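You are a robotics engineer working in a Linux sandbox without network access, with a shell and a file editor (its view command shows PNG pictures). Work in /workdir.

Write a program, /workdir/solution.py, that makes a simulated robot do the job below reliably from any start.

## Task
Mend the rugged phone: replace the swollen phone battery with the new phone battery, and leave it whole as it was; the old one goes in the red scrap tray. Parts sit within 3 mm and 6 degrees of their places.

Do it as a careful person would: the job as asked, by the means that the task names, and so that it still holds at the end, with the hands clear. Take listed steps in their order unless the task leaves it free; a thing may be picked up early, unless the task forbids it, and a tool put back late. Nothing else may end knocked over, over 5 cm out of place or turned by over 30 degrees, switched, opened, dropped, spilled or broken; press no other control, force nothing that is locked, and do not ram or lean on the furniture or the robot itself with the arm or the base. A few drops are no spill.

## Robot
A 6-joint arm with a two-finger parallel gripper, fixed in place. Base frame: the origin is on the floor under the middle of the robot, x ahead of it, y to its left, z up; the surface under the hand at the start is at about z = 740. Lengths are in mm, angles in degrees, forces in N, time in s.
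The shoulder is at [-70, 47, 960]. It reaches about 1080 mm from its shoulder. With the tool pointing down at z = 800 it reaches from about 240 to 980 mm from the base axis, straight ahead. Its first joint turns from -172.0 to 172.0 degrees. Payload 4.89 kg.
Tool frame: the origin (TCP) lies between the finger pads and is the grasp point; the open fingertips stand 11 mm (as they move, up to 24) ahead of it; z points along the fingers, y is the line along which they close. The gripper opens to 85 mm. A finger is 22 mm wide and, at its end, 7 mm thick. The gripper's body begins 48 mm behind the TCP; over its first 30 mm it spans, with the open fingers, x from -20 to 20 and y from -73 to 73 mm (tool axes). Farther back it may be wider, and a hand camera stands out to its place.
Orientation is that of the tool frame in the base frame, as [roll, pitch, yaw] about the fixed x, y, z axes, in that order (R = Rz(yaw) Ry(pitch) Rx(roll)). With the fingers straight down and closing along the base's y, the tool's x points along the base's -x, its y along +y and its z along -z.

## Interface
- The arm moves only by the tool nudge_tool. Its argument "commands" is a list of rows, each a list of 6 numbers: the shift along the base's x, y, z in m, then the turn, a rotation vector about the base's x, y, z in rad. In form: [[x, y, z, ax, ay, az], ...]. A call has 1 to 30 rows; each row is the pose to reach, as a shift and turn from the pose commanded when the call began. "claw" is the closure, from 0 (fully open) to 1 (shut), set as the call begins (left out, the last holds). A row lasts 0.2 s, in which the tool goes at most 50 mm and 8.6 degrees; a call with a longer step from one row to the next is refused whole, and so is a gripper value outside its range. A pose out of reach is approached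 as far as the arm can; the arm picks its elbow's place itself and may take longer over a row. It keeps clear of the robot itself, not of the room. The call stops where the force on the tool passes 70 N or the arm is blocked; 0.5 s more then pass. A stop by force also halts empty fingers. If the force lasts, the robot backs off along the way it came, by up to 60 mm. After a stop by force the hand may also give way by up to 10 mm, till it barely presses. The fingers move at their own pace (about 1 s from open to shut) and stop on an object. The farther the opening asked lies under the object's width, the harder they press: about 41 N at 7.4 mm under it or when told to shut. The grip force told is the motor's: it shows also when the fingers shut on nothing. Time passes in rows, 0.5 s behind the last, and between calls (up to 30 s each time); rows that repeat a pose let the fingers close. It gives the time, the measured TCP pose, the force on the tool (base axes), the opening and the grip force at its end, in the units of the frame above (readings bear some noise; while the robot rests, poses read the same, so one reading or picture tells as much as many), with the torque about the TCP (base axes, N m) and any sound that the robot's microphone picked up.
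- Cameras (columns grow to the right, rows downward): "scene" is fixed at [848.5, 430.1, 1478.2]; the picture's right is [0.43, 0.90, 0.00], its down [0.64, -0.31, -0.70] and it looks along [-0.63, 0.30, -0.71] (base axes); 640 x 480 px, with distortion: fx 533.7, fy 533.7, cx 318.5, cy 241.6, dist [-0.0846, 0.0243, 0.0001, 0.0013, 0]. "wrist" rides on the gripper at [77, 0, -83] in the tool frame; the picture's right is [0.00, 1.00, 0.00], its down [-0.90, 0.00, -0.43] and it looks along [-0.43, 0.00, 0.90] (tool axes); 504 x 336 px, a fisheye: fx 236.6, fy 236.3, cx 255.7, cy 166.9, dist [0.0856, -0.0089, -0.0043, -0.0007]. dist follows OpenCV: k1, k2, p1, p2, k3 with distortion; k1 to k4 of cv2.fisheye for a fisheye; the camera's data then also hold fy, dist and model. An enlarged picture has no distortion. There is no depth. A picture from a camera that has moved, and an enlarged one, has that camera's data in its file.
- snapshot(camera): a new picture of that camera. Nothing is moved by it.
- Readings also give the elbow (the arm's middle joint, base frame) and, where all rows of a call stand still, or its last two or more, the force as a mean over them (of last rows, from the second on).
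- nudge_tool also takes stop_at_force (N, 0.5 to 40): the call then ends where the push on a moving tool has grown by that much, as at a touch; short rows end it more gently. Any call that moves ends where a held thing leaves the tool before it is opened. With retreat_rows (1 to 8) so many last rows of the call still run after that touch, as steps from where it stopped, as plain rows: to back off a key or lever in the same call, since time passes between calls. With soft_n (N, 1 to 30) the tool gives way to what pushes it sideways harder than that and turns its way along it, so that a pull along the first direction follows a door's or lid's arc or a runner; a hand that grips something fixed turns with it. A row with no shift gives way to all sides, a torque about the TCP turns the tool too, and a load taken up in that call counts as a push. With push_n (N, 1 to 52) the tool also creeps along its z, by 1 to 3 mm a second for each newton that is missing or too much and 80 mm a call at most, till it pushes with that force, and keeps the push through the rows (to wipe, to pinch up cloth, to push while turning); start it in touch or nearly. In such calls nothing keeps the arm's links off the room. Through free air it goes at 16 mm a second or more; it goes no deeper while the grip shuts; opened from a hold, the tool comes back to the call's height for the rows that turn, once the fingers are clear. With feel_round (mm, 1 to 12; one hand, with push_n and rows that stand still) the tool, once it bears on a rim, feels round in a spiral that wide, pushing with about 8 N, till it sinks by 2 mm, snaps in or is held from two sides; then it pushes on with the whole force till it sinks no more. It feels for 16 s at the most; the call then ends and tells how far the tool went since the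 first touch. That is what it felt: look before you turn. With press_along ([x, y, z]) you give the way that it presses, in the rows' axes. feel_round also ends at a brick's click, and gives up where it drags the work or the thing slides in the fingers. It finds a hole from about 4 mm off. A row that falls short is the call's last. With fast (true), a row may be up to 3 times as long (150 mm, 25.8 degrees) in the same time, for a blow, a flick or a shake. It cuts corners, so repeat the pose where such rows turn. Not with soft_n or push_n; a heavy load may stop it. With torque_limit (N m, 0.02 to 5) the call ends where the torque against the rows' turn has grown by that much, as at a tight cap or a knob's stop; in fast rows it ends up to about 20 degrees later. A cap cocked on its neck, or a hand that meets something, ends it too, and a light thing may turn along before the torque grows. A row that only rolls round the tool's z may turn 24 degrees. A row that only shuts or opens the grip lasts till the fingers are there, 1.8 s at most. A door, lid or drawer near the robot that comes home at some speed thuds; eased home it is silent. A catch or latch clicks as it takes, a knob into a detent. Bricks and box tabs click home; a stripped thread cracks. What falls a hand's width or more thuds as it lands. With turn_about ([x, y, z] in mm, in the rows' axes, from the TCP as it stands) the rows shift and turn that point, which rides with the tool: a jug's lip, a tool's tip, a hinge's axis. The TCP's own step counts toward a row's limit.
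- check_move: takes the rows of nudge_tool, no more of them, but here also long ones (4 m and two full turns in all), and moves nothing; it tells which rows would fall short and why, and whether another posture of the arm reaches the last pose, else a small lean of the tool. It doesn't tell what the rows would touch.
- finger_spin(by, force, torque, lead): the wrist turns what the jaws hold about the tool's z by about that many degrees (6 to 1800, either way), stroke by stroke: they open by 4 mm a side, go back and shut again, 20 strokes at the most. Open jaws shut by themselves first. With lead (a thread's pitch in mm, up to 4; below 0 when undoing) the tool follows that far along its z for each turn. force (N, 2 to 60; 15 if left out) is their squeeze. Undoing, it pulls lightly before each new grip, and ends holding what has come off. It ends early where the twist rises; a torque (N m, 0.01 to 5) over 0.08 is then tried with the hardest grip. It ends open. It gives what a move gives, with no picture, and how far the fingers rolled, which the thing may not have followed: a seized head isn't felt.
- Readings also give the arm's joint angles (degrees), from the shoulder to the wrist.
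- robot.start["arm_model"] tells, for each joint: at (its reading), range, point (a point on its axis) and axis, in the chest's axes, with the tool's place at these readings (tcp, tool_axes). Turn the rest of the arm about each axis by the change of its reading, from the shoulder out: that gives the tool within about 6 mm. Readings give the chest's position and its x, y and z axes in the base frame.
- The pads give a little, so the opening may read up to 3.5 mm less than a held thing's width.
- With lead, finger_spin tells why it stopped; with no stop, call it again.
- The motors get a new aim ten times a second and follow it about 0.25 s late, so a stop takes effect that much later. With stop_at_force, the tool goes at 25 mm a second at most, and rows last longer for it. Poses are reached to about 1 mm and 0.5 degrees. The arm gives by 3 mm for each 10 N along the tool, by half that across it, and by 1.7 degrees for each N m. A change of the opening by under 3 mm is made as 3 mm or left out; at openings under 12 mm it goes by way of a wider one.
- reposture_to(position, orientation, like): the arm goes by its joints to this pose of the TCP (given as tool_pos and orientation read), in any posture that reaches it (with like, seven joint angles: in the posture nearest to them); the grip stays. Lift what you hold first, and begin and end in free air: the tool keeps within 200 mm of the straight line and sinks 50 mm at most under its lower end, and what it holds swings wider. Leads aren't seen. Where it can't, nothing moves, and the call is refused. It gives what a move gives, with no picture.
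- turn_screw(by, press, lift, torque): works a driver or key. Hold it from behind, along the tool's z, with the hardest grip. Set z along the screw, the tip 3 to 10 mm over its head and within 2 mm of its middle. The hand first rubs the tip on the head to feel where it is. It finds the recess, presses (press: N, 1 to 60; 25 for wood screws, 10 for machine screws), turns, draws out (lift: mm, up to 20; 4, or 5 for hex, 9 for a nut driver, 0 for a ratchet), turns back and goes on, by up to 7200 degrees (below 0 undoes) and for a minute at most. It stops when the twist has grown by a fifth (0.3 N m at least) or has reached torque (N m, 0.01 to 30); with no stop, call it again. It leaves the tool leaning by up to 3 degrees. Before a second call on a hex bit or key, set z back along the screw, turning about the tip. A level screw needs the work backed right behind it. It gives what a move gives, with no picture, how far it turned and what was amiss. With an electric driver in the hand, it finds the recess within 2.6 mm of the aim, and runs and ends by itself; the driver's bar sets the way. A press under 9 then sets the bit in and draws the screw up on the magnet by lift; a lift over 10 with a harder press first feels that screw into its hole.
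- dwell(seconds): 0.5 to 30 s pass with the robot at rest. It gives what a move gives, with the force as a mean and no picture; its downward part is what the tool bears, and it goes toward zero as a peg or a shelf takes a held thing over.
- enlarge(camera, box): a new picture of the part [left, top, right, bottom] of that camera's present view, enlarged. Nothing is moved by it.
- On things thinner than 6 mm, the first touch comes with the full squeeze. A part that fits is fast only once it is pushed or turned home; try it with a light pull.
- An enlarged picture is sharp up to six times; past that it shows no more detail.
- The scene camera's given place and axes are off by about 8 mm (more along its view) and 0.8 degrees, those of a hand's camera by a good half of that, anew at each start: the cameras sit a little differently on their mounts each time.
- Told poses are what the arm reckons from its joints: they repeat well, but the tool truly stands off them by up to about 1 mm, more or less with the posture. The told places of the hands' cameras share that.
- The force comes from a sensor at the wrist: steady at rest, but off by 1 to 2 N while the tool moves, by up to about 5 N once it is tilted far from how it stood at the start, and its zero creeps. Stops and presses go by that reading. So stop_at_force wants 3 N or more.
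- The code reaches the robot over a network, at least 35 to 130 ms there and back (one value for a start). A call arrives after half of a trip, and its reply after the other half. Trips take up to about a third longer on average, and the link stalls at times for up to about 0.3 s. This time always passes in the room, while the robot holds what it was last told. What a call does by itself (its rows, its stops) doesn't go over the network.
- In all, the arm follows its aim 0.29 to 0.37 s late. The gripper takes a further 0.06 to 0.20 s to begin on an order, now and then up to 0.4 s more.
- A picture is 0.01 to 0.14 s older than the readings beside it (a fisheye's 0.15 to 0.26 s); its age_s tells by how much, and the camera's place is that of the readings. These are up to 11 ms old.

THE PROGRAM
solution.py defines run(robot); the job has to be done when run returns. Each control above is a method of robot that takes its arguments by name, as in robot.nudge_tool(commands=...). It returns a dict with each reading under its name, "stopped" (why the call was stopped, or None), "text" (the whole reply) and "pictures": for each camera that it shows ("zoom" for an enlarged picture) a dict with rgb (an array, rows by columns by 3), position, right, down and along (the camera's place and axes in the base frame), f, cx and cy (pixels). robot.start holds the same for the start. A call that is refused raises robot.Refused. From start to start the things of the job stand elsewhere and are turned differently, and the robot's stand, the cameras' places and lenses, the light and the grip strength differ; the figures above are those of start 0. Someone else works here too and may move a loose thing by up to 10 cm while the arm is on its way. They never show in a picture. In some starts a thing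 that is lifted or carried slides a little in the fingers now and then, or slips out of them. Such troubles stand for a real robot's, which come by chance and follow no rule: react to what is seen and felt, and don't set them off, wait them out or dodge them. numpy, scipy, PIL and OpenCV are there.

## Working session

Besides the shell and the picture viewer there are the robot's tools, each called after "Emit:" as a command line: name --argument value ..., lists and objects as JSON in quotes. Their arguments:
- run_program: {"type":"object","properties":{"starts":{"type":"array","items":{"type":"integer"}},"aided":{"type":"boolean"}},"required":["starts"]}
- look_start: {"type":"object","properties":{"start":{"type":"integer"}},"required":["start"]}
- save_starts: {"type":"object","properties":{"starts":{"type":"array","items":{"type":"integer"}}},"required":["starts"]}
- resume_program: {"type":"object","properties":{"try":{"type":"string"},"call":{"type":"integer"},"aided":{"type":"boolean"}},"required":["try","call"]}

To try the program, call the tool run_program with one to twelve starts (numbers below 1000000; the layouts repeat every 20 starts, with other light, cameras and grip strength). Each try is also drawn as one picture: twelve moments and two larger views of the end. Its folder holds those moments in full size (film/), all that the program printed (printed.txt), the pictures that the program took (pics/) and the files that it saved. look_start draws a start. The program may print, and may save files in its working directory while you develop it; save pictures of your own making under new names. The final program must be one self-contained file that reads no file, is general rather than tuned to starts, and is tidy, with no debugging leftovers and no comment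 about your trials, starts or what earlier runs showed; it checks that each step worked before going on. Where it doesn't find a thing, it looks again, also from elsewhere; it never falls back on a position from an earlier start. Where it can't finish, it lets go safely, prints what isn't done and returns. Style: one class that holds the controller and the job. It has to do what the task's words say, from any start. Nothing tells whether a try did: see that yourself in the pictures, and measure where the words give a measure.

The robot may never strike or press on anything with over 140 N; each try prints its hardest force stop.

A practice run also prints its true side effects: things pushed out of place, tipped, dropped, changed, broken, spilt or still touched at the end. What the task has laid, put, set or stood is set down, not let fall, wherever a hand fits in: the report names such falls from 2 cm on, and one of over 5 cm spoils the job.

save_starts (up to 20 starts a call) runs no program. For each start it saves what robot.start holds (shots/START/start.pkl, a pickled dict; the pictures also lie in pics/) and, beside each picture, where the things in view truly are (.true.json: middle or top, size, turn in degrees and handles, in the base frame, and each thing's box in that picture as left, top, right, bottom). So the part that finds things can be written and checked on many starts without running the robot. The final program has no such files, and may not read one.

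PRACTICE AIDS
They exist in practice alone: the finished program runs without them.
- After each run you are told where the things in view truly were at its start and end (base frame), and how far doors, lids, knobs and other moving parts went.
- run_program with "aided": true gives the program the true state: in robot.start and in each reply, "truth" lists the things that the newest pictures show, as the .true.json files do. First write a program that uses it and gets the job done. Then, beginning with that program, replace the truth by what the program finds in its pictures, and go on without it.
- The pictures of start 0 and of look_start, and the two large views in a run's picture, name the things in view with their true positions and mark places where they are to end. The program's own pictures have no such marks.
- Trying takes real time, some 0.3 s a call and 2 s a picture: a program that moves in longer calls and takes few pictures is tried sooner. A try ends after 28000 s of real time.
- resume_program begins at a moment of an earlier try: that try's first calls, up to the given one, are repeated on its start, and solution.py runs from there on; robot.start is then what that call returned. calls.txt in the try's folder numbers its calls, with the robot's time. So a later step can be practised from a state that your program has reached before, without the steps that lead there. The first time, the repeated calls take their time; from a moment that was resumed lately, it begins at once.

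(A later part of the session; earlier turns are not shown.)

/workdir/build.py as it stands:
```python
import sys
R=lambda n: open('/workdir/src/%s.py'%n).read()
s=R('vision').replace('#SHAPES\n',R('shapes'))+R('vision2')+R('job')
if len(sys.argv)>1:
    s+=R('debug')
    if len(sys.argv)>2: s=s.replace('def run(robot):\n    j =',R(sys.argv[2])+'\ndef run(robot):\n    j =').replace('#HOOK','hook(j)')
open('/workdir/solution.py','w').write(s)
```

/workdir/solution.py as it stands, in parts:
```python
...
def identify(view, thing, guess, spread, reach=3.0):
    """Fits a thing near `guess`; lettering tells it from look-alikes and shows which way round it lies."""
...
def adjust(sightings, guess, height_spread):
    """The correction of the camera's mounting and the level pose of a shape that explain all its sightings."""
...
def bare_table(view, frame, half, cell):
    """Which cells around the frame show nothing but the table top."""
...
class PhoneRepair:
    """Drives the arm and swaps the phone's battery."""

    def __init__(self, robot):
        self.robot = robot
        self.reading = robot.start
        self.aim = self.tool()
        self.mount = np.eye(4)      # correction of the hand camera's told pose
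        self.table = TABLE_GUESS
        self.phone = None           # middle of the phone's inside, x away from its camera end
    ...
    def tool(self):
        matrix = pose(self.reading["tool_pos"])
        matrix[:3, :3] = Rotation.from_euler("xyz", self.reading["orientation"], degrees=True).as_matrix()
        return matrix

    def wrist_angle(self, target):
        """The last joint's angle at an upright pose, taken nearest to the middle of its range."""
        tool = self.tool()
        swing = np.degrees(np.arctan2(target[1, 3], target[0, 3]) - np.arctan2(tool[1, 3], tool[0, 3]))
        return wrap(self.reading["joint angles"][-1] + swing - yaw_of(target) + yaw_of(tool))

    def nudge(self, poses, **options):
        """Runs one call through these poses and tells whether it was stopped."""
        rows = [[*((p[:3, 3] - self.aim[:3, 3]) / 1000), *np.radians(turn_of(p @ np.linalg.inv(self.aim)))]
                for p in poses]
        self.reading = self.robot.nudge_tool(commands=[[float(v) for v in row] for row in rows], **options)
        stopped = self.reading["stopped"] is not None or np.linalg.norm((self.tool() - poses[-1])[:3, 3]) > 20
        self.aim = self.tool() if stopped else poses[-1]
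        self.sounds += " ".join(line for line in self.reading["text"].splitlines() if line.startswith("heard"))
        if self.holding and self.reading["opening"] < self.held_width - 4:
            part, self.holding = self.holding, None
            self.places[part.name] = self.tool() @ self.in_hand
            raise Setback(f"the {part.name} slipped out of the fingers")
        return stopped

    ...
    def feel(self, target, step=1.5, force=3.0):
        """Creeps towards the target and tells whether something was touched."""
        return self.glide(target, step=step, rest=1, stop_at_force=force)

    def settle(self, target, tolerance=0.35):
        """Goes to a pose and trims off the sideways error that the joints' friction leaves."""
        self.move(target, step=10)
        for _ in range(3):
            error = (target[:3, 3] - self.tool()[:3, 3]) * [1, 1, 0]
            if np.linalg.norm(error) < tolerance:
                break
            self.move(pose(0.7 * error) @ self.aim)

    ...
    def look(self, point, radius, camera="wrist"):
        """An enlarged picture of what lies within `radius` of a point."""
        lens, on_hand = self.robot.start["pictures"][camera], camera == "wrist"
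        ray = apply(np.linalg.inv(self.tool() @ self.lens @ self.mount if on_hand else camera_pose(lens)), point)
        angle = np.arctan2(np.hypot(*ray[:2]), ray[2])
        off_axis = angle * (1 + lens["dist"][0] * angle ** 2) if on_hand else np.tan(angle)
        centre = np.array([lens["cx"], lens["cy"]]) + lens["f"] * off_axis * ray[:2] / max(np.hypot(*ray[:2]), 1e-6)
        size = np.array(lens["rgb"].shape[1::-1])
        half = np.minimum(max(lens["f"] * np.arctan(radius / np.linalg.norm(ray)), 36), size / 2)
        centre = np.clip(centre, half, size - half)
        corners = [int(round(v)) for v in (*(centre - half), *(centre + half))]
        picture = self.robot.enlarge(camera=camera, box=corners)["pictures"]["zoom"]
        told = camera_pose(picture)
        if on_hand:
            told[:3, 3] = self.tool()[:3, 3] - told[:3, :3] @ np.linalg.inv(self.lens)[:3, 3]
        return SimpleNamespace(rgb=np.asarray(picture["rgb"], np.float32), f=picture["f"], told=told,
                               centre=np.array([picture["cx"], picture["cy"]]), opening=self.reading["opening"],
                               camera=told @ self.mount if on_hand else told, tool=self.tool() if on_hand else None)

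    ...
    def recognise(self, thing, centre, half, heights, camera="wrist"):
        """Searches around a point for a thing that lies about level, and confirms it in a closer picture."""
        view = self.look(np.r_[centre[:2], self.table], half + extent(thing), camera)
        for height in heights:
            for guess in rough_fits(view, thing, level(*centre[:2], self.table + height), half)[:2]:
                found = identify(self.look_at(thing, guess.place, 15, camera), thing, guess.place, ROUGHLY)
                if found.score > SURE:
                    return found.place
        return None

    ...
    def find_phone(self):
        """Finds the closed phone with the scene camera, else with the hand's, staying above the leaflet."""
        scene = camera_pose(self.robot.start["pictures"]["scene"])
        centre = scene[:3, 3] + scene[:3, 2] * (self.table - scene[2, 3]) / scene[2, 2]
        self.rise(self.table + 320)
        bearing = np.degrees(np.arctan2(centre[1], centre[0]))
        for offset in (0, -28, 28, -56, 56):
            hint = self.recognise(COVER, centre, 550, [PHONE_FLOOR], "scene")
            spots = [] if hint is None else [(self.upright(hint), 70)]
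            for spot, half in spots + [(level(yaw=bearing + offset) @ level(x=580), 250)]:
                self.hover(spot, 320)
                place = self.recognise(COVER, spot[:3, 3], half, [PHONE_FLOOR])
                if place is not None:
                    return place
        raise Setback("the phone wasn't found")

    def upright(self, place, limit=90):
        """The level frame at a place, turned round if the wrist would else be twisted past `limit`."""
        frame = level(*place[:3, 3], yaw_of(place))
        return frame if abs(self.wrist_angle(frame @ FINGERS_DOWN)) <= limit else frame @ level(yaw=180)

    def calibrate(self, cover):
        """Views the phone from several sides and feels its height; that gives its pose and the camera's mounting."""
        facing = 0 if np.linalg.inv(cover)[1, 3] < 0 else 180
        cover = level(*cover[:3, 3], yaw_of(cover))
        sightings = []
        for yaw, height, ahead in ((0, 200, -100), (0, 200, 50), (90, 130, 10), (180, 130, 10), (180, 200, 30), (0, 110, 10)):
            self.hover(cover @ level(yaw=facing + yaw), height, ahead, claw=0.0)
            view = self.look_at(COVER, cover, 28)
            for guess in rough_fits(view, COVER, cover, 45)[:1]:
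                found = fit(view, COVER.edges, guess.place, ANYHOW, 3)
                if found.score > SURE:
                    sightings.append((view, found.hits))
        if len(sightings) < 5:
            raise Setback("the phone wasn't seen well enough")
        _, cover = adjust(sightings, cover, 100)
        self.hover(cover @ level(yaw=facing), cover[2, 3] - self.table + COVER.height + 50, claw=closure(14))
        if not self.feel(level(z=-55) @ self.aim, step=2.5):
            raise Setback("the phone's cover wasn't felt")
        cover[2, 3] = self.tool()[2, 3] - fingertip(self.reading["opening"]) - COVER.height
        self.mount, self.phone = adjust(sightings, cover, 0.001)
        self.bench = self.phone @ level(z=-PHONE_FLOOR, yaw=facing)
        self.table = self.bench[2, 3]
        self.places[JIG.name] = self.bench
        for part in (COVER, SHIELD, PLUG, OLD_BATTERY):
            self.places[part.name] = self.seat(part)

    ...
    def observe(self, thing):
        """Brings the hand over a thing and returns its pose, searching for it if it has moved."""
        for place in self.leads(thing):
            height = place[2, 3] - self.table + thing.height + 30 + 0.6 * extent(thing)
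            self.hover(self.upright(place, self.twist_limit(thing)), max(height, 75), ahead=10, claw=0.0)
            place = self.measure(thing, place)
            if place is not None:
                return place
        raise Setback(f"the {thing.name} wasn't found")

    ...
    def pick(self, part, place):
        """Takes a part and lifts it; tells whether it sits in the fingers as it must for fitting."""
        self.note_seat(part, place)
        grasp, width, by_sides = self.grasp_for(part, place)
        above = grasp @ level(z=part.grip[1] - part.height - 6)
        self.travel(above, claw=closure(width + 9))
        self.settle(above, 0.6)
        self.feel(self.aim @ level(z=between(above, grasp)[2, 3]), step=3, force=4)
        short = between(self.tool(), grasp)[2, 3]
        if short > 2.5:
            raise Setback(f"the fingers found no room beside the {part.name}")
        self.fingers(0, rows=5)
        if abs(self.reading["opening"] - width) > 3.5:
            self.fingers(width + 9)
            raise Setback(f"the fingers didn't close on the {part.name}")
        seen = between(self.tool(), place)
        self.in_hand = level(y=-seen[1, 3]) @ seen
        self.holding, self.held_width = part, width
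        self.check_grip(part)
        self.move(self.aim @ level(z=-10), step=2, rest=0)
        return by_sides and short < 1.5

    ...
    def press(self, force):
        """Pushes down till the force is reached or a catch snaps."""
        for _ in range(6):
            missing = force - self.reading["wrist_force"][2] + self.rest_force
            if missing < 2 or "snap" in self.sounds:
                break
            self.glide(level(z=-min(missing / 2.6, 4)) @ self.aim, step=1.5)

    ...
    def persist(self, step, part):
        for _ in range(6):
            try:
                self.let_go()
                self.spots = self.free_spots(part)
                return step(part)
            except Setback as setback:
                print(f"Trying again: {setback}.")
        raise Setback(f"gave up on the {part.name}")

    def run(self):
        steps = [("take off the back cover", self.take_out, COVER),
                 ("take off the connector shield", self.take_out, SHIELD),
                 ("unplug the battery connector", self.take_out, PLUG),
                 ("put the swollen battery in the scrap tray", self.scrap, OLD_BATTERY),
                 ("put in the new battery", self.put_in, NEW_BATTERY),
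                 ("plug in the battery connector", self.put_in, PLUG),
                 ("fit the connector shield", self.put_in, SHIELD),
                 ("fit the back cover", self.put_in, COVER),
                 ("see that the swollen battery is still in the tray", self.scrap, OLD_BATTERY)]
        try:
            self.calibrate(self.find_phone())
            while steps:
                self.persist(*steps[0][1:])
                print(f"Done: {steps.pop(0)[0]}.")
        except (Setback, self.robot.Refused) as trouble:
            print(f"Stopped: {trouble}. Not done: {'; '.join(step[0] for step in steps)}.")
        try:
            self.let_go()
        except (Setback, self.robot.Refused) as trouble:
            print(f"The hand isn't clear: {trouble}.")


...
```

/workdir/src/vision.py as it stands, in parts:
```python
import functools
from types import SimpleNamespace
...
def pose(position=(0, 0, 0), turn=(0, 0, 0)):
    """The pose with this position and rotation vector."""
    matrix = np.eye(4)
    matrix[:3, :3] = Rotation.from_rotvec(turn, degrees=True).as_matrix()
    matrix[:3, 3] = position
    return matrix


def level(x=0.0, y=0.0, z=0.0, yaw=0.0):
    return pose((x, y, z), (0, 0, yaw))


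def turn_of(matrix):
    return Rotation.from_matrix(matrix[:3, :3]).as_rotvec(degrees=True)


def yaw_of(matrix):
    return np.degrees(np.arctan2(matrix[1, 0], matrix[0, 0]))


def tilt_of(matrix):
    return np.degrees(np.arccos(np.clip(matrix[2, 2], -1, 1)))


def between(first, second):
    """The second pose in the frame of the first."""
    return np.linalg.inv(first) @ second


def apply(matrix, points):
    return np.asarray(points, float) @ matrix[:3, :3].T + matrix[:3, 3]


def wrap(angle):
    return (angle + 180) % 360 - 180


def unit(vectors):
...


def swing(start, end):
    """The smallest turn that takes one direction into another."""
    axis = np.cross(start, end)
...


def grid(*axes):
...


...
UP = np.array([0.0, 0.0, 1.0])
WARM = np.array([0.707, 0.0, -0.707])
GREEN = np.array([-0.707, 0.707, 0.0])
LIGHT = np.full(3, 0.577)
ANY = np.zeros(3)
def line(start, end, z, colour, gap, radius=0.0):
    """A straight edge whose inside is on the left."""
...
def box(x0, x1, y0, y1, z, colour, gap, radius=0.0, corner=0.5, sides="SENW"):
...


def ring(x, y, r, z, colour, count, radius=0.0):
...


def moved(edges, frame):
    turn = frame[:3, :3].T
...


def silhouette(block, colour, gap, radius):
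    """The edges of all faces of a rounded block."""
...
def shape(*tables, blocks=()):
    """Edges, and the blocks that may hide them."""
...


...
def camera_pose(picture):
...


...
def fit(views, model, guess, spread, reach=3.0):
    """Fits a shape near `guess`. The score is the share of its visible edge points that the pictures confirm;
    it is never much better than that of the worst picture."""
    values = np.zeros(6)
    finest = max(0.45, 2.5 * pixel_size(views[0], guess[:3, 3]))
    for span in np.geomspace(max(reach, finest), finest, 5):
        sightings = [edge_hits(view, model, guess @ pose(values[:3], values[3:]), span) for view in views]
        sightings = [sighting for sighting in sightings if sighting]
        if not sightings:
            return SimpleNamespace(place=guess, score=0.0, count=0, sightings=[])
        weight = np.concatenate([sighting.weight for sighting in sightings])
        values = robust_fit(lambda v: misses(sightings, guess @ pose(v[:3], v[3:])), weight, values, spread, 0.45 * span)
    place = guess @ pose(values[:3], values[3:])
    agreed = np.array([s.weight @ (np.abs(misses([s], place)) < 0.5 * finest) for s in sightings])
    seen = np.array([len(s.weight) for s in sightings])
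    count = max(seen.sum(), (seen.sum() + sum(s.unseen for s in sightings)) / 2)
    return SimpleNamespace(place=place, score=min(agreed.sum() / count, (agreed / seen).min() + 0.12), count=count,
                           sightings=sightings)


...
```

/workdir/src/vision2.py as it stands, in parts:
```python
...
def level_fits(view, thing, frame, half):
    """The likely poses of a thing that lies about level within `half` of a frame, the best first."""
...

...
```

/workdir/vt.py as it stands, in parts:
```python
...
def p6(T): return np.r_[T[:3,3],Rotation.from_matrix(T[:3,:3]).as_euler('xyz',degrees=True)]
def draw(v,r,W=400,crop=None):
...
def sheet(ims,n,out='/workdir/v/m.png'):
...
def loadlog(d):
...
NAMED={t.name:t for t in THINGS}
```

```bash
cd /workdir; cat > src/shapes.py <<'E'
# How far a fit may stray from its guess: x, y, z and the turns about them.
LYING = (5, 5, 0.15, 0.1, 0.1, 5)
ROUGHLY = (15, 15, 10, 1, 1, 8)
ANYHOW = (10, 10, 10, 15, 15, 15)
HELD = (3, 2, 0.2, 0.2, 0.3, 4)
SLID = (0.3, 0.5, 0.7, 0.2, 1, 2)
SURE = 0.6

TABLE_GUESS = 740.0
PHONE_FLOOR = 22.0      # of the phone's inside, over the table
TRAY_FLOOR = 4.0
CARRY_HEIGHT = 41.0     # of a carried part's underside, over the table
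FINGERS_DOWN = pose(turn=(0, 180, 0))


class Setback(Exception):
    """A step didn't work."""


def describe(name, blocks, marks=None, **traits):
    """A thing made of blocks, with its origin on its underside.

    marks      the edges that show from above when it lies flat
    hull       the edges that show from any side
    shows      whether it is looked for from a direction with this z
    tint       points that have its telling colour, and that colour
    lettering  the strokes that are printed on it
    seat       its x in the phone
    grip       the x at which it is taken for fitting, and the fingertips' height
    holds      the ways to pinch it, the best first
    rests      the directions that may point up when it is put down, the best first
    parking    about where on the bench it is put down
    """
    corners = np.vstack([grid(block[:2], block[2:4], block[4:]) for block in blocks])
    low, high = corners.min(0), corners.max(0)
    traits = {"snaps": False, "shows": lambda z: z > 0.7, "lettering": None, "tint": None, "rests": [UP],
              "parking": (-25, -115), **traits}
    return SimpleNamespace(name=name, blocks=blocks, marks=marks, corners=corners, low=low, high=high, height=high[2],
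                           middle=(low + high) / 2, extent=np.hypot(*(high - low)[:2]) / 2, **traits)


def hold(axis, block, cost=0.0, squeeze=85.0):
    """A pinch along an axis: the pads should cover the block and are told to close `squeeze` under its width."""
    low, high = np.array(block[::2], float), np.array(block[1::2], float)
    width = (high - low)[axis]
    return SimpleNamespace(axis=axis, width=width, patch=grid(*np.linspace(low, high, 6).T), cost=cost,
                           shut=max(width - squeeze, 0))


def walls(x, y, thickness, top):
    return [(-x, x, y - thickness, y, 0, top), (-x, x, -y, thickness - y, 0, top),
            (x - thickness, x, -y, y, 0, top), (-x, thickness - x, -y, y, 0, top)]


def cover():
    blocks = [(-78, 78, -36, 36, 0, 16), (-17.4, 17.4, -17.4, 17.4, 16, 27)]
    marks = shape(box(-74.6, 74.6, -32.6, 32.6, 12.55, WARM, 5, radius=3.4, corner=4),
                  box(-72, -52.1, -2.9, 32.9, 16, -WARM, 2.5), ring(0, 0, 15.95, 25.6, -WARM, 36, radius=1.4))
    return describe("back cover", blocks, marks, hull=marks, seat=0, grip=(0, 17), snaps=True, parking=(0, -235),
                    holds=[hold(1, (-8, 8, -17.4, 17.4, 18, 26)), hold(0, (-17.4, 17.4, -8, 8, 18, 26), 0.5)])


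def shield():
    blocks = [(-12.9, 12.9, -28.4, 28.4, 11, 12), (-10, 4, -28.3, -20.5, 0, 11.3), (-10, 4, 20.5, 28.3, 0, 11.3)]
    holes = moved(np.vstack([ring(-3, y, 2, 0, -LIGHT, 8) for y in (-24.5, 24.5)]), pose(turn=(180, 0, 0)))
    letters = [[(-7.1, -1.7), (-7.1, 1.7), (-5.2, 1.7), (-4.7, 0.9), (-5.3, 0), (-7.1, 0)],
               [(-5.3, 0), (-4.5, -0.9), (-5.1, -1.7), (-7.1, -1.7)],
               [(-3.2, -1.8), (-1.6, 1.8), (0, -1.8)], [(-2.6, -0.7), (-0.6, -0.7)],
               [(0.5, 1.7), (7.4, 1.7)], [(2, 1.7), (2, -1.8)], [(5.9, 1.7), (5.9, -1.8)]]
    return describe("connector shield", blocks, shape(box(-12.8, 12.8, -28.3, 28.3, 12, ANY, 1.5)),
                    hull=shape(holes, *(silhouette(block, ANY, 2, 0.5) for block in blocks), blocks=blocks),
                    shows=lambda z: abs(z) > 0.2, lettering=letters, seat=-21, grip=(-2, 5.5), snaps=True,
                    holds=[hold(1, (-9, 4, -28.35, 28.35, 2, 12)), hold(0, (-12.9, 12.9, -8, 8, 9, 13), 1.5)],
                    rests=[UP, unit(np.array([1, 0, 0.25]))])


def plug():
    blocks = [(-6, 6, -9, 9, 0, 9.4), (4, 21, -7, 7, 8.5, 9.5)]
    patch = box(-4.5, 4.5, -7, 7, 9.6, -WARM, 0.8)
    return describe("battery connector", blocks, shape(patch, box(6.5, 21, -7, 7, 9.5, WARM, 0.8, sides="SEN")),
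                    hull=shape(patch[::2], silhouette(blocks[0], WARM, 1.2, 0.8), silhouette(blocks[1], WARM, 1.2, 0.5),
                               blocks=blocks),
                    shows=lambda z: True, tint=(grid((-3, 0, 3, 9, 13, 17), [0], [8]), 3 * WARM / 8),
                    seat=-27.1, grip=(-0.5, 4.7), snaps=True, rests=[UP, np.array([1.0, 0, 0])],
                    holds=[hold(1, (-5, 5, -9, 9, 1, 9)), hold(2, (-5, 5, -8, 8, 0, 9.6)),
                           hold(0, (-6, 21, -6, 6, 6, 9.5), 8, squeeze=3.5)])


def battery(name, stripe, label_height):
    block = (-36, 36, -23, 23, 0, 9)
    marks = shape(box(-33, 33, 8, 20, label_height, stripe, 2.5),
                  box(-33, 33, -20, 8.5, label_height, LIGHT, 1.8, sides="E"),
                  box(-36, -33.1, -10.9, 10.9, 9.1, WARM, 0.7, sides="SEN"))
    return describe(name, [block], marks, hull=shape(marks.edges, silhouette(block, ANY, 3, 3)),
                    tint=(grid(range(-28, 29, 4), [14], [8]), stripe), seat=23.2, grip=(0, 1.3),
                    holds=[hold(1, (-8, 8, -23, 23, 1.5, 4.5)), hold(0, (-36, 36, -8, 8, 1.5, 4.5), 0.7)])


COVER, SHIELD, PLUG = cover(), shield(), plug()
OLD_BATTERY, NEW_BATTERY = battery("swollen battery", -GREEN, 7.1), battery("new battery", GREEN, 9.1)
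TRAY = describe("scrap tray", [(-70, 70, -52, 52, 0, TRAY_FLOOR)] + walls(70, 52, 4, 22),
                shape(box(-68.5, 68.5, -50.5, 50.5, 20.5, -GREEN, 4, radius=1.5, corner=12)))
JIG = describe("phone in its jig", [(-116, 116, -52, 52, 0, 12), (-112, -78, -28, 28, 0, 23), (78, 112, -28, 28, 0, 23),
                                    (-78, 78, -36, 36, 0, PHONE_FLOOR)] + walls(78, 36, 3, 26.5))
THINGS = [COVER, SHIELD, PLUG, OLD_BATTERY, NEW_BATTERY, TRAY, JIG]


def gap_to(thing, place, points):
    """How far points are from a thing's outline as seen from above; negative inside it."""
    local = apply(np.linalg.inv(place), points)
    return np.maximum(thing.low - local, local - thing.high)[..., :2].max(-1)


def distance_to(thing, place, points):
    """How far points are from a thing's blocks; negative inside them."""
    local, blocks = apply(np.linalg.inv(place), points)[..., None, :], np.array(thing.blocks)
    return np.maximum(blocks[:, ::2] - local, local - blocks[:, 1::2]).max(-1).min(-1)


# ---------------------------------------------------------------------------------------------
# The hand. A grip is a part, the hold on it and its pose in the tool frame.
# ---------------------------------------------------------------------------------------------

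# The outside of the gripper's body, the camera and the wrist, in the tool frame.
HAND = np.vstack([grid((-22, 22), (-73, -36, 0, 36, 73), (-48, -78)), grid((52, 77, 102), (-25, 0, 25), (-58, -108)),
                  grid((-55, 55), (-55, 55), (-150, -300))])
PLAY = 9.0              # by which the fingers open wider than a part
MOST_LEAN = 56.0


def closure(opening):
    return float(np.clip(1 - opening / 85, 0, 1))


def fingertip(opening):
    """How far the fingertips stand ahead of the TCP."""
    return float(np.interp(opening, [20, 28, 36.3, 46.5, 60.9, 70.5, 85.2], [24, 23.6, 23, 21.7, 18.7, 16.1, 11]))


@functools.cache
def finger_points(width):
    """Points in the space that the fingers pass through as they close on `width`, in the tool frame."""
    x, out, back, side = grid(np.linspace(-11, 11, 7), (0, 0.5, 1), (0, 3, 7, 14, 30), (-1, 1)).T
    return np.column_stack([x, side * (width / 2 + 2.2 + out * (PLAY + 0.2 * back)), fingertip(width) - back])


def grip_on(part, pinch, tool, place):
    return SimpleNamespace(part=part, hold=pinch, in_hand=between(tool, place))


def grasps(part, place):
    """Yields the holds and tool poses with which the pads cover enough of a part, each with a cost."""
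    for pinch, side in itertools.product(part.holds, (1, -1)):
        across, patch, tip = side * place[:3, pinch.axis], apply(place, pinch.patch), fingertip(pinch.width)
        if abs(across[2]) > 0.8:
            continue
        down, steepest = unit(across * across[2] - UP), pose(patch.mean(0))
        steepest[:3, :3] = np.column_stack([np.cross(across, down), across, down])
        for lean, shift, depth in grid(np.linspace(-55, 55, 13), (-8, -4, 0, 4, 8), (-3, -1.5, 0, 1.5, 3, 4.5)):
            tool = steepest @ pose(turn=(0, lean, 0)) @ pose((shift, 0, depth - tip))
            x, _, z = apply(np.linalg.inv(tool), patch).T
            covered = np.mean((np.abs(x) < 11.01) & (z < tip + 0.01))
            if covered > 0.3 and lean_of(tool) < MOST_LEAN:
                yield pinch, tool, pinch.cost + 3 * (1 - covered) + lean_of(tool) / 50 + abs(shift) / 20


def lean_of(tool):
    return tilt_of(tool @ FINGERS_DOWN)


def stances(grip, tool):
    """Yields the tool's orientations in which a gripped part may be put down, each with a cost. A part that
    is let go a little short of a rest tips onto it; at worst it is put down as it was found."""
    ups = [(tool[2, :3], 7)]
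    for rank, rest in enumerate(grip.part.rests):
        up = grip.in_hand[:3, :3] @ rest
        turn = turn_of(swing(up, -UP))
        for short in {min(ease, np.linalg.norm(turn)) for ease in (0, 8, 16)}:
            ups.append((apply(pose(turn=short * unit(turn)), up), 3.5 * rank + short / 12))
    for up, cost in ups:
        stance = swing(apply(FINGERS_DOWN, up), UP) @ FINGERS_DOWN
        fall = lowest(stance @ grip.in_hand, grip.part.corners) - lowest(stance, finger_points(grip.hold.width))
        if lean_of(stance) < MOST_LEAN and fall < 7:
            yield stance, cost + max(fall, 0) / 3 + lean_of(stance) / 50


def lowest(place, points):
    return apply(place, points)[:, 2].min()


def standing(grip, tool, spot):
    """The tool pose, turned as `tool`, at which the gripped part or a finger just stands on a spot."""
    x, y, _ = spot[:3, 3] - apply(tool @ grip.in_hand, grip.part.middle)
    bottom = min(lowest(tool @ grip.in_hand, grip.part.corners), lowest(tool, finger_points(grip.hold.width)))
    return level(x, y, spot[2, 3] - bottom) @ tool

E
sed -i 's/^import functools$/import functools\nimport itertools/' src/vision.py
cat > src/job.py <<'E'


class PhoneRepair:
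    """Drives the arm and swaps the phone's battery."""

    def __init__(self, robot):
        self.robot = robot
        self.reading = robot.start
        self.aim = self.tool()
        self.lens = between(self.tool(), camera_pose(robot.start["pictures"]["wrist"]))
        self.mount = np.eye(4)      # correction of the hand camera's told pose
        self.table = TABLE_GUESS
        self.phone = None           # middle of the phone's inside, x away from its camera end
        self.bench = None           # on the table under the phone, with the robot towards -y
        self.places = {}            # where each thing was last seen or left
        self.seats = {}             # where the phone's parts sat, by their x in the phone
        self.fitted = set()         # the parts that were pressed home
        self.spots = []             # free places on the table for the part at hand
        self.grip = None
        self.sounds = ""
        self.setbacks = 0           # in the present step
        self.random = np.random.default_rng(0)

    # ----- The arm -----

    def tool(self):
        matrix = pose(self.reading["tool_pos"])
        matrix[:3, :3] = Rotation.from_euler("xyz", self.reading["orientation"], degrees=True).as_matrix()
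        return matrix

    def wrist_angle(self, target):
        """About the last joint's angle at a pose, taken nearest to the middle of its range."""
        tool = self.tool()
        bearing = np.degrees(np.arctan2(target[1, 3], target[0, 3]) - np.arctan2(tool[1, 3], tool[0, 3]))
        return wrap(self.reading["joint angles"][-1] + bearing - yaw_of(target) + yaw_of(tool))

    def path(self, start, target, step, turn=8.0):
        """Poses along a straight line, turning the way that the wrist allows."""
        spin = wrap(yaw_of(target) - yaw_of(start))
        if abs(spin) > 20:
            spin += 360 * round((self.wrist_angle(start) - self.wrist_angle(target) - spin) / 360)
        lean = turn_of(between(level(yaw=spin) @ start, target))
        shift = target[:3, 3] - start[:3, 3]
        count = int(max(np.linalg.norm(shift) / step, (abs(spin) + np.linalg.norm(lean)) / turn)) + 1
        poses = []
        for share in np.arange(1, count + 1) / count:
            poses.append(level(yaw=share * spin) @ start @ pose(turn=share * lean))
            poses[-1][:3, 3] = start[:3, 3] + share * shift
        return poses

    def rows(self, poses):
        return [np.r_[(p - self.aim)[:3, 3] / 1000, np.radians(turn_of(p @ np.linalg.inv(self.aim)))].tolist()
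                for p in poses]

    def can_reach(self, targets):
        poses = [self.aim]
        for target in targets:
            poses += self.path(poses[-1], target, 500, 60)
        try:
            return "fall short" not in self.robot.check_move(commands=self.rows(poses[1:]))["text"]
        except self.robot.Refused:
            return False

    def nudge(self, poses, **options):
        """Runs one call through these poses and tells whether it was stopped."""
        self.reading = self.robot.nudge_tool(commands=self.rows(poses), **options)
        text, stopped = self.reading["text"], self.reading["stopped"] is not None
        short = "out of reach" in text or (not stopped and np.linalg.norm((self.tool() - poses[-1])[:3, 3]) > 20)
        self.aim = self.tool() if stopped or short else poses[-1]
        self.sounds += " ".join(line for line in text.splitlines() if line.startswith("heard"))
        if self.grip and self.reading["opening"] < max(self.grip.hold.width - 4, self.grip.hold.shut + 1):
            raise Setback(f"the {self.open_hand().name} slipped out of the fingers")
        if short:
            raise Setback("a pose was out of reach")
        return stopped

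    def glide(self, target, step=40.0, rest=2, **options):
        """Moves in a straight line and tells whether it was stopped."""
        poses = self.path(self.aim, target, step)
        for first in range(0, len(poses), 20):
            if self.nudge(poses[first:first + 20] + poses[-1:] * (rest if first + 20 >= len(poses) else 0), **options):
                return True
        return False

    def move(self, target, **options):
        if self.glide(target, **options):
            raise Setback(f"a move was {self.reading['stopped']}")

    def feel(self, target, step=1.5, force=3.0):
        """Creeps towards the target and tells whether something was touched."""
        return self.glide(target, step=step, rest=1, stop_at_force=force)

    def settle(self, target, tolerance=0.35):
        """Goes to a pose and trims off the sideways error that the joints' friction leaves."""
        self.move(target, step=10)
        for _ in range(3):
            error = (target[:3, 3] - self.tool()[:3, 3]) * [1, 1, 0]
            if np.linalg.norm(error) < tolerance:
                break
            self.move(pose(0.7 * error) @ self.aim)

    def rise(self, z, step=25.0):
        if z > self.aim[2, 3] + 1:
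            self.move(level(z=z - self.aim[2, 3]) @ self.aim, step=step, rest=0)

    def aloft(self, tool, grip=None):
        """The tool pose, raised if need be so that the hand and its load pass over everything on the table."""
        load = lowest(tool @ grip.in_hand, grip.part.corners) if grip else lowest(tool, finger_points(20)) - 15
        return level(z=max(0, self.table + CARRY_HEIGHT - min(load, lowest(tool, HAND)))) @ tool

    def travel(self, target, **options):
        """Goes up, across and down."""
        step, above = 15 if self.grip else 40, self.aloft(target, self.grip)
        self.rise(self.aloft(self.aim, self.grip)[2, 3], step)
        if above[2, 3] > target[2, 3] + 1:
            self.move(above, step=step, rest=0, **options)
        self.move(target, step=step, **options)

    def fingers(self, opening, rows=4):
        self.nudge([self.aim] * rows, claw=closure(opening))

    def open_hand(self):
        """Opens the fingers a little and returns the part that they held."""
        grip, self.grip = self.grip, None
        self.places[grip.part.name] = self.tool() @ grip.in_hand
        self.fingers(grip.hold.width + PLAY - 1)
        return grip.part

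    # ----- The cameras -----

    def look(self, point, radius, camera="wrist"):
        """An enlarged picture of what lies within `radius` of a point."""
        lens, on_hand = self.robot.start["pictures"][camera], camera == "wrist"
        ray = apply(np.linalg.inv(self.tool() @ self.lens @ self.mount if on_hand else camera_pose(lens)), point)
        angle = np.arctan2(np.hypot(*ray[:2]), ray[2])
        off_axis = angle * (1 + lens["dist"][0] * angle ** 2) if on_hand else np.tan(angle)
        centre = np.array([lens["cx"], lens["cy"]]) + lens["f"] * off_axis * unit(ray[:2])
        size = np.array(lens["rgb"].shape[1::-1])
        half = np.minimum(max(lens["f"] * np.arctan(radius / np.linalg.norm(ray)), 36), size / 2)
        centre = np.clip(centre, half, size - half)
        corners = [int(round(v)) for v in (*(centre - half), *(centre + half))]
        picture = self.robot.enlarge(camera=camera, box=corners)["pictures"]["zoom"]
        told = camera_pose(picture)
        if on_hand:
            told[:3, 3] = self.tool()[:3, 3] - told[:3, :3] @ np.linalg.inv(self.lens)[:3, 3]
        return SimpleNamespace(rgb=np.asarray(picture["rgb"], np.float32), f=picture["f"], told=told,
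                               centre=np.array([picture["cx"], picture["cy"]]), opening=self.reading["opening"],
                               camera=told @ self.mount if on_hand else told, tool=self.tool() if on_hand else None)

    def look_at(self, thing, place, margin, camera="wrist"):
        return self.look(apply(place, thing.middle + UP * thing.height / 2), thing.extent + margin, camera)

    def hover(self, place, height, ahead=0.0, opening=85.0):
        """Brings the hand, fingers down, `height` over the table above a place, but not close to the robot's body."""
        target = level(*place[:2, 3], self.table + height, yaw_of(place)) @ level(x=ahead) @ FINGERS_DOWN
        target[:2, 3] *= max(1.0, np.interp(height, [100, 230], [330, 445]) / np.linalg.norm(target[:2, 3]))
        self.travel(target, claw=closure(opening))

    def upright(self, place, limit=90):
        """The level frame at a place, turned round if the wrist would else be twisted past `limit`."""
        frame = level(*place[:3, 3], yaw_of(place))
        return frame if abs(self.wrist_angle(frame @ FINGERS_DOWN)) <= limit else frame @ level(yaw=180)

    def recognise(self, thing, centre, half, height=0.0, camera="wrist"):
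        """Searches around a point for a thing that lies about level, and confirms it in a closer picture."""
        view = self.look(np.r_[centre[:2], self.table], half + thing.extent, camera)
        for guess in level_fits(view, thing, level(*centre[:2], self.table + height), half)[:3]:
            found = identify([self.look_at(thing, guess.place, 15, camera)], thing, thing.marks, guess.place, ROUGHLY)
            if found.score > SURE:
                return found.place
        return None

    # ----- Getting to know the phone -----

    def find_phone(self):
        """Finds the closed phone with the scene camera, else with the hand's, staying above the leaflet."""
        scene = camera_pose(self.robot.start["pictures"]["scene"])
        centre = scene[:3, 3] + scene[:3, 2] * (self.table - scene[2, 3]) / scene[2, 2]
        self.rise(self.table + 320)
        bearing = np.degrees(np.arctan2(centre[1], centre[0]))
        for offset in (0, -28, 28, -56, 56):
            hint = self.recognise(COVER, centre, 550, PHONE_FLOOR, "scene")
            spots = [] if hint is None else [(self.upright(hint), 70)]
            for spot, half in spots + [(level(yaw=bearing + offset) @ level(x=580), 250)]:
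                self.hover(spot, 320)
                place = self.recognise(COVER, spot[:3, 3], half, PHONE_FLOOR)
                if place is not None:
                    return level(*place[:3, 3], yaw_of(place))
        raise Setback("the phone wasn't found")

    def calibrate(self):
        """Views the phone from several sides and feels its height; that gives its pose and the camera's mounting."""
        lid = self.find_phone()
        facing = 0 if np.linalg.inv(lid)[1, 3] < 0 else 180
        sightings = []
        for yaw, height, ahead in ((0, 200, -100), (0, 200, 50), (90, 130, 10), (180, 130, 10), (180, 200, 30), (0, 110, 10)):
            self.hover(lid @ level(yaw=facing + yaw), height, ahead)
            view = self.look_at(COVER, lid, 28)
            for guess in level_fits(view, COVER, lid, 45)[:1]:
                found = fit([view], COVER.marks, guess.place, ANYHOW, 3)
                sightings += found.sightings if found.score > SURE else []
        if len(sightings) < 5:
            raise Setback("the phone wasn't seen well enough")
        _, lid = adjust(sightings, lid, 100)
        self.hover(lid @ level(yaw=facing), lid[2, 3] - self.table + COVER.height + 50, opening=14)
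        if not self.feel(level(z=-55) @ self.aim, step=2.5):
            raise Setback("the phone's cover wasn't felt")
        lid[2, 3] = self.tool()[2, 3] - fingertip(self.reading["opening"]) - COVER.height
        self.mount, self.phone = adjust(sightings, lid, 0.001)
        self.bench = self.phone @ level(z=-PHONE_FLOOR, yaw=facing)
        self.table = self.bench[2, 3]
        self.places = {JIG.name: self.bench, **{part.name: self.seat(part) for part in (COVER, SHIELD, PLUG, OLD_BATTERY)}}
        return True

    def seat(self, part):
        return self.seats.get(part.seat, self.phone @ level(x=part.seat))

    def is_seated(self, part, place, slack=1.0):
        offset = between(self.seat(part), place)
        return np.linalg.norm(offset[:3, 3]) < 1.6 * slack and np.linalg.norm(turn_of(offset)) < 2.5 * slack

    # ----- Finding things -----

    def known(self, but=None):
        return [(thing, self.places[thing.name]) for thing in THINGS if thing.name in self.places and thing is not but]

    def room(self, points, but=None):
        """How far points are from the table and from the things on it; negative inside them."""
        return np.min([points[..., 2] - self.table] + [distance_to(*known, points) for known in self.known(but)], axis=0)

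    def support(self, thing, place):
        """The height at which a thing rests if it lies flat on the table, the jig, the phone or the tray."""
        column = np.r_[place[:2, 3], self.table] + np.arange(30.0)[:, None] * UP
        inside = [distance_to(*known, column + 0.5 * UP) < 0 for known in self.known(thing)
                  if known[0] is JIG or known[0] is TRAY]
        return self.table + np.any(inside, axis=0).sum()

    def lies_flat(self, thing, place, slack=0.5):
        return tilt_of(place) < 2 * slack and abs(place[2, 3] - self.support(thing, place)) < slack

    def measure(self, thing, guess):
        """The pose of a thing that lies flat near `guess`, seen from close above, or None."""
        if guess is None:
            return None
        guess = level(*guess[:2, 3], self.support(thing, guess), yaw_of(guess))
        height = guess[2, 3] - self.table + thing.height + 30 + 0.6 * thing.extent
        self.hover(self.upright(guess, self.twist_limit(thing)), max(height, 75), ahead=10)
        views = [self.look_at(thing, guess, 14)]
        flat = identify(views, thing, thing.marks, guess, LYING, 5)
        loose = fit(views, thing.marks, flat.place, ANYHOW, 1.5)
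        offset = between(flat.place, loose.place)
        if flat.score > SURE and (flat.score > loose.score - 0.15 or (abs(offset[2, 3]) < 1.5 and tilt_of(offset) < 3)):
            return level(*flat.place[:2, 3], guess[2, 3], yaw_of(flat.place))
        return None

    def scan(self, thing, x, y, yaw=0):
        """The pose of a thing that lies flat in the wider surroundings of a point of the bench, or None."""
        spot = self.bench @ level(x, min(y, 90), 0, yaw)
        self.hover(spot, 230, ahead=20)
        return self.measure(thing, self.recognise(thing, spot[:3, 3], 170))

    def survey(self, thing, x, y, half):
        """The pose of a part that has fallen within `half` of a point of the bench, seen from three sides, or None."""
        centre, views = apply(self.bench, (x, y, 15)), []
        for dx, dy in ((-25, 0), (-25, -110), (-125, 0)):
            self.hover(self.bench @ level(x + dx, min(y, 65) + dy), 135, ahead=77)
            views.append(self.look(centre, max(half, 45) + thing.extent))
        for found in fallen_fits(views, thing, centre, half, lambda points: self.room(points, thing))[:1]:
            if found.score > 0.5:
                flat = self.measure(thing, found.place) if self.lies_flat(thing, found.place, 2.5) else None
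                return found.place if flat is None else flat
        return None

    def searches(self, thing):
        """Yields what each look for a thing finds: at its last place, around that, and all over the bench."""
        last = self.places.get(thing.name)
        if last is None:
            last = self.recognise(thing, self.bench[:3, 3], 450, camera="scene")
            yield self.measure(thing, last)
        x, y, _ = (0, 0, 0) if last is None else between(self.bench, last)[:3, 3]
        movable = thing is not TRAY and thing.name in self.places
        if thing.name in self.places and (thing is TRAY or self.lies_flat(thing, last, 6)):
            yield self.measure(thing, last)
            yield self.scan(thing, x, y)
        if movable:
            yield self.survey(thing, x, y, 70)
        for yaw in (0, 90):
            for spot in [(x, y), *grid((0, -190, 190), (20, -170))]:
                yield self.scan(thing, *spot, yaw)
        for pitch, half in ((38, 21), (120, 70)) if movable else ():
            for dx, dy in grid((0, -pitch, pitch), (0, -pitch, pitch)):
                yield self.survey(thing, x + dx, y + dy, half)

    def observe(self, thing):
        """Returns a thing's pose, searching for it if it has moved."""
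        for place in self.searches(thing):
            if place is not None:
                self.places[thing.name] = place
                return place
        raise Setback(f"the {thing.name} wasn't found")

    def free_spots(self, part):
        """The barest places for a part on the table in front of the phone, the best first."""
        cell, span = 2.0, (260, 160)
        need = 2 * (((part.high - part.low)[1::-1] / 2 + (30, 22)) / cell).astype(int) + 1
        points, costs = [], []
        for x in (0, -170, 170):
            frame = self.bench @ level(x, -180)
            self.hover(frame, 260, ahead=20)
            free = bare_table(self.look(frame[:3, 3], 330), frame, span, cell)
            cells = apply(frame, grid(*(np.arange(-s, s + 1, cell) for s in span), [0]))
            for known in self.known():
                free &= gap_to(*known, cells).reshape(free.shape) > 0
            clutter = 1 - cv2.blur(np.float32(free), need[::-1].tolist(), borderType=cv2.BORDER_CONSTANT).ravel()
            points.append(cells)
            costs.append(np.linalg.norm(cells - apply(self.bench, (*part.parking, 0)), axis=1) + 3e4 * clutter +
                         10 * np.maximum(390 - np.linalg.norm(cells[:, :2], axis=1), 0))
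            if costs[-1].min() < 200:
                break
        points, costs, spots = np.vstack(points), np.concatenate(costs), []
        for _ in range(3):
            spots.append(level(*points[costs.argmin()], yaw_of(self.phone)))
            costs[np.linalg.norm(points - spots[-1][:3, 3], axis=1) < 60] = np.inf
        return spots

    # ----- Choosing a grip -----

    @staticmethod
    def twist_limit(thing):
        return 140 if thing.snaps else 90

    def fitting_grip(self, part, place):
        """The grip from straight above with which a part is fitted, or None if it doesn't lie flat and free."""
        pinch, (x, tip) = part.holds[0], part.grip
        frame = self.upright(place @ level(x, 0, tip), self.twist_limit(part))
        tool = frame @ level(z=fingertip(pinch.width)) @ FINGERS_DOWN
        free = self.room(apply(tool, finger_points(pinch.width)), part).min() > 0.9
        if self.lies_flat(part, place) and (free or self.is_seated(part, place, 2.5)):
            return grip_on(part, pinch, tool, place)
        return None

    def hand_room(self, tool, part):
        """How far the hand's body, camera and wrist stay from the things, the leaflet and the arm's own links."""
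        points = apply(tool, HAND)
        _, y, z = apply(np.linalg.inv(self.bench), points).T
        leaflet = 0.8 * (max(80, between(self.bench, tool)[1, 3] + 50) + 0.73 * z - y)
        inward = tool[:2, 2] @ unit(tool[:2, 3])
        return min(self.room(points, part).min(), leaflet.min(), 100 * (0.75 - inward))

    def turned(self, grip, stance, spot):
        """The tool poses at which a gripped part stands on a spot; it is best laid along it, with little twist."""
        def cost(tool):
            across = abs((tool @ grip.in_hand)[:3, 1] @ spot[:3, 0])
            return 2 * across + abs(self.wrist_angle(tool) - 40) / 180

        tools = [standing(grip, level(yaw=yaw_of(spot) + yaw) @ stance, spot) for yaw in (0, 90, 180, 270)]
        return sorted((tool for tool in tools if abs(self.wrist_angle(tool)) < 155), key=cost)

    def plan_transfer(self, part, place, spot):
        """A grip on a part, however it lies, and the tool pose that stands it on a spot as upright as can be."""
        grip = self.fitting_grip(part, place)
        if grip:
            return grip, self.turned(grip, FINGERS_DOWN, spot)[0]
        whim = functools.cache(lambda *kind: self.random.normal(0, 0.35 * self.setbacks))
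        options = []
        for pinch, tool, cost in grasps(part, place):
            room, twist = self.room(apply(tool, finger_points(pinch.width))).min(), abs(self.wrist_angle(tool))
            if room > -1.5 and twist < 155 and self.hand_room(tool, part) > 4:
                cost += 0.6 * max(2 - room, 0) + 4 * max(0.4 - room, 0) + twist / 250
                cost += whim(pinch.axis) + whim(pinch.axis, *np.round(tool[:3, 2], 2))
                grip = grip_on(part, pinch, tool, place)
                options += [(cost + extra, tool, grip, stance) for stance, extra in stances(grip, tool)]
        tried = set()
        for _, tool, grip, stance in sorted(options, key=lambda option: option[0]):
            for goal in self.turned(grip, stance, spot)[:2]:
                kind = tuple(np.round(np.r_[turn_of(tool), turn_of(goal)] / 5))
                if kind not in tried and len(tried) < 60 and self.hand_room(goal, part) > 4:
                    tried.add(kind)
                    if self.can_reach([self.aloft(tool), tool, self.aloft(tool, grip), self.aloft(goal, grip), goal]):
                        return grip, goal
        raise Setback(f"there is no way to take the {part.name}")

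    # ----- Handling parts -----

    def pick(self, grip, place):
        """Closes the fingers on a part; tells whether they got as deep as they should."""
        part, width = grip.part, grip.hold.width
        if self.is_seated(part, place):
            self.seats.setdefault(part.seat, level(*place[:3, 3], yaw_of(self.phone)))
        grasp = place @ np.linalg.inv(grip.in_hand)
        back = unit(UP - grasp[:3, 1] * grasp[2, 1])
        depth = (apply(place, part.corners) @ back).max() - (apply(grasp, finger_points(width)) @ back).min() + 6
        self.travel(pose(depth * back) @ grasp, claw=closure(width + PLAY))
        self.settle(pose(depth * back) @ grasp, 0.6)
        self.feel(pose(-depth * back) @ self.aim, step=3, force=4)
        short = (self.tool() - grasp)[:3, 3] @ back
        if short > 3:
            raise Setback(f"the fingers found no room beside the {part.name}")
        self.fitted.discard(part.name)
        self.fingers(grip.hold.shut, rows=5)
        if abs(self.reading["opening"] - width) > min(3.5, width - grip.hold.shut - 1.5):
            self.fingers(width + PLAY)
            raise Setback(f"the fingers didn't close on the {part.name}")
        centred, grip.in_hand = grip.in_hand[1, 3], between(self.tool(), place)
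        grip.in_hand[1, 3] = centred
        self.grip = grip
        return short < 1.5

    def lift(self):
        self.move(level(z=10) @ self.aim, step=2, rest=0)

    def release(self):
        part = self.open_hand()
        self.move(level(z=part.height + 5) @ self.aim, step=6, rest=0)

    def set_down(self, tool, spots):
        """Lowers the held part, with the tool turned as given, till it stands on the first spot that is free."""
        for spot in spots:
            goal = standing(self.grip, tool, spot)
            self.travel(self.aloft(goal, self.grip))
            if not self.feel(level(z=10) @ goal, step=5, force=4):
                self.feel(level(z=-8) @ goal)
            if self.tool()[2, 3] < goal[2, 3] + 8.5:
                return self.release()
        raise Setback(f"no place was free for the {self.grip.part.name}")

    def transfer(self, part, place, spots):
        grip, goal = self.plan_transfer(part, place, spots[0])
        self.pick(grip, place)
        self.lift()
        self.set_down(goal, spots)

    def check_grip(self, spread, reach, slides=(0,)):
        """Measures where the held part sits in the fingers; it may have slid down by any of `slides`."""
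        part, expected = self.grip.part, self.tool() @ self.grip.in_hand
        views = [self.look_at(part, expected, 8)]
        found = max((fit(views, part.marks, expected @ level(z=-slide), spread, reach) for slide in slides),
                    key=lambda result: result.score)
        if found.score > SURE:
            self.grip.in_hand = between(self.tool(), found.place)

    def tool_for(self, place):
        return place @ np.linalg.inv(self.grip.in_hand)

    def height_over(self, seat):
        return between(seat, self.tool() @ self.grip.in_hand)[2, 3]

    def press(self, force):
        """Pushes down till the wrist reads that force or a catch snaps."""
        for _ in range(6):
            missing = force - self.reading["wrist_force"][2]
            if missing < 2 or "snap" in self.sounds:
                break
            self.glide(level(z=-min(missing / 2.6, 4)) @ self.aim, step=1.5)

    def insert(self):
        """Lowers the held part into its seat, feeling about for it, and presses it home."""
        part, seat = self.grip.part, self.seat(self.grip.part)
        self.travel(self.tool_for(level(z=14) @ seat))
        for dx, dy in ((0, 0), (0, 0), (1, 0), (-1, 0), (0, 1), (0, -1)):
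            self.check_grip(SLID, 1.5, np.arange(0, 8, 1.2))
            self.settle(self.tool_for(seat @ level(dx, dy, 6)))
            self.sounds, rest = "", self.reading["wrist_force"][2]
            self.feel(level(z=-9) @ self.aim, step=1)
            self.press(rest + 8)
            if self.height_over(seat) < (2.3 if part.snaps else 1.6):
                if part.snaps:
                    self.press(rest + 40)
                if not part.snaps or "snap" in self.sounds:
                    self.move(level(z=self.tool()[2, 3] - 0.7 - self.aim[2, 3]) @ self.aim, step=5, rest=1)
                    self.fitted.add(part.name)
                    return self.release()
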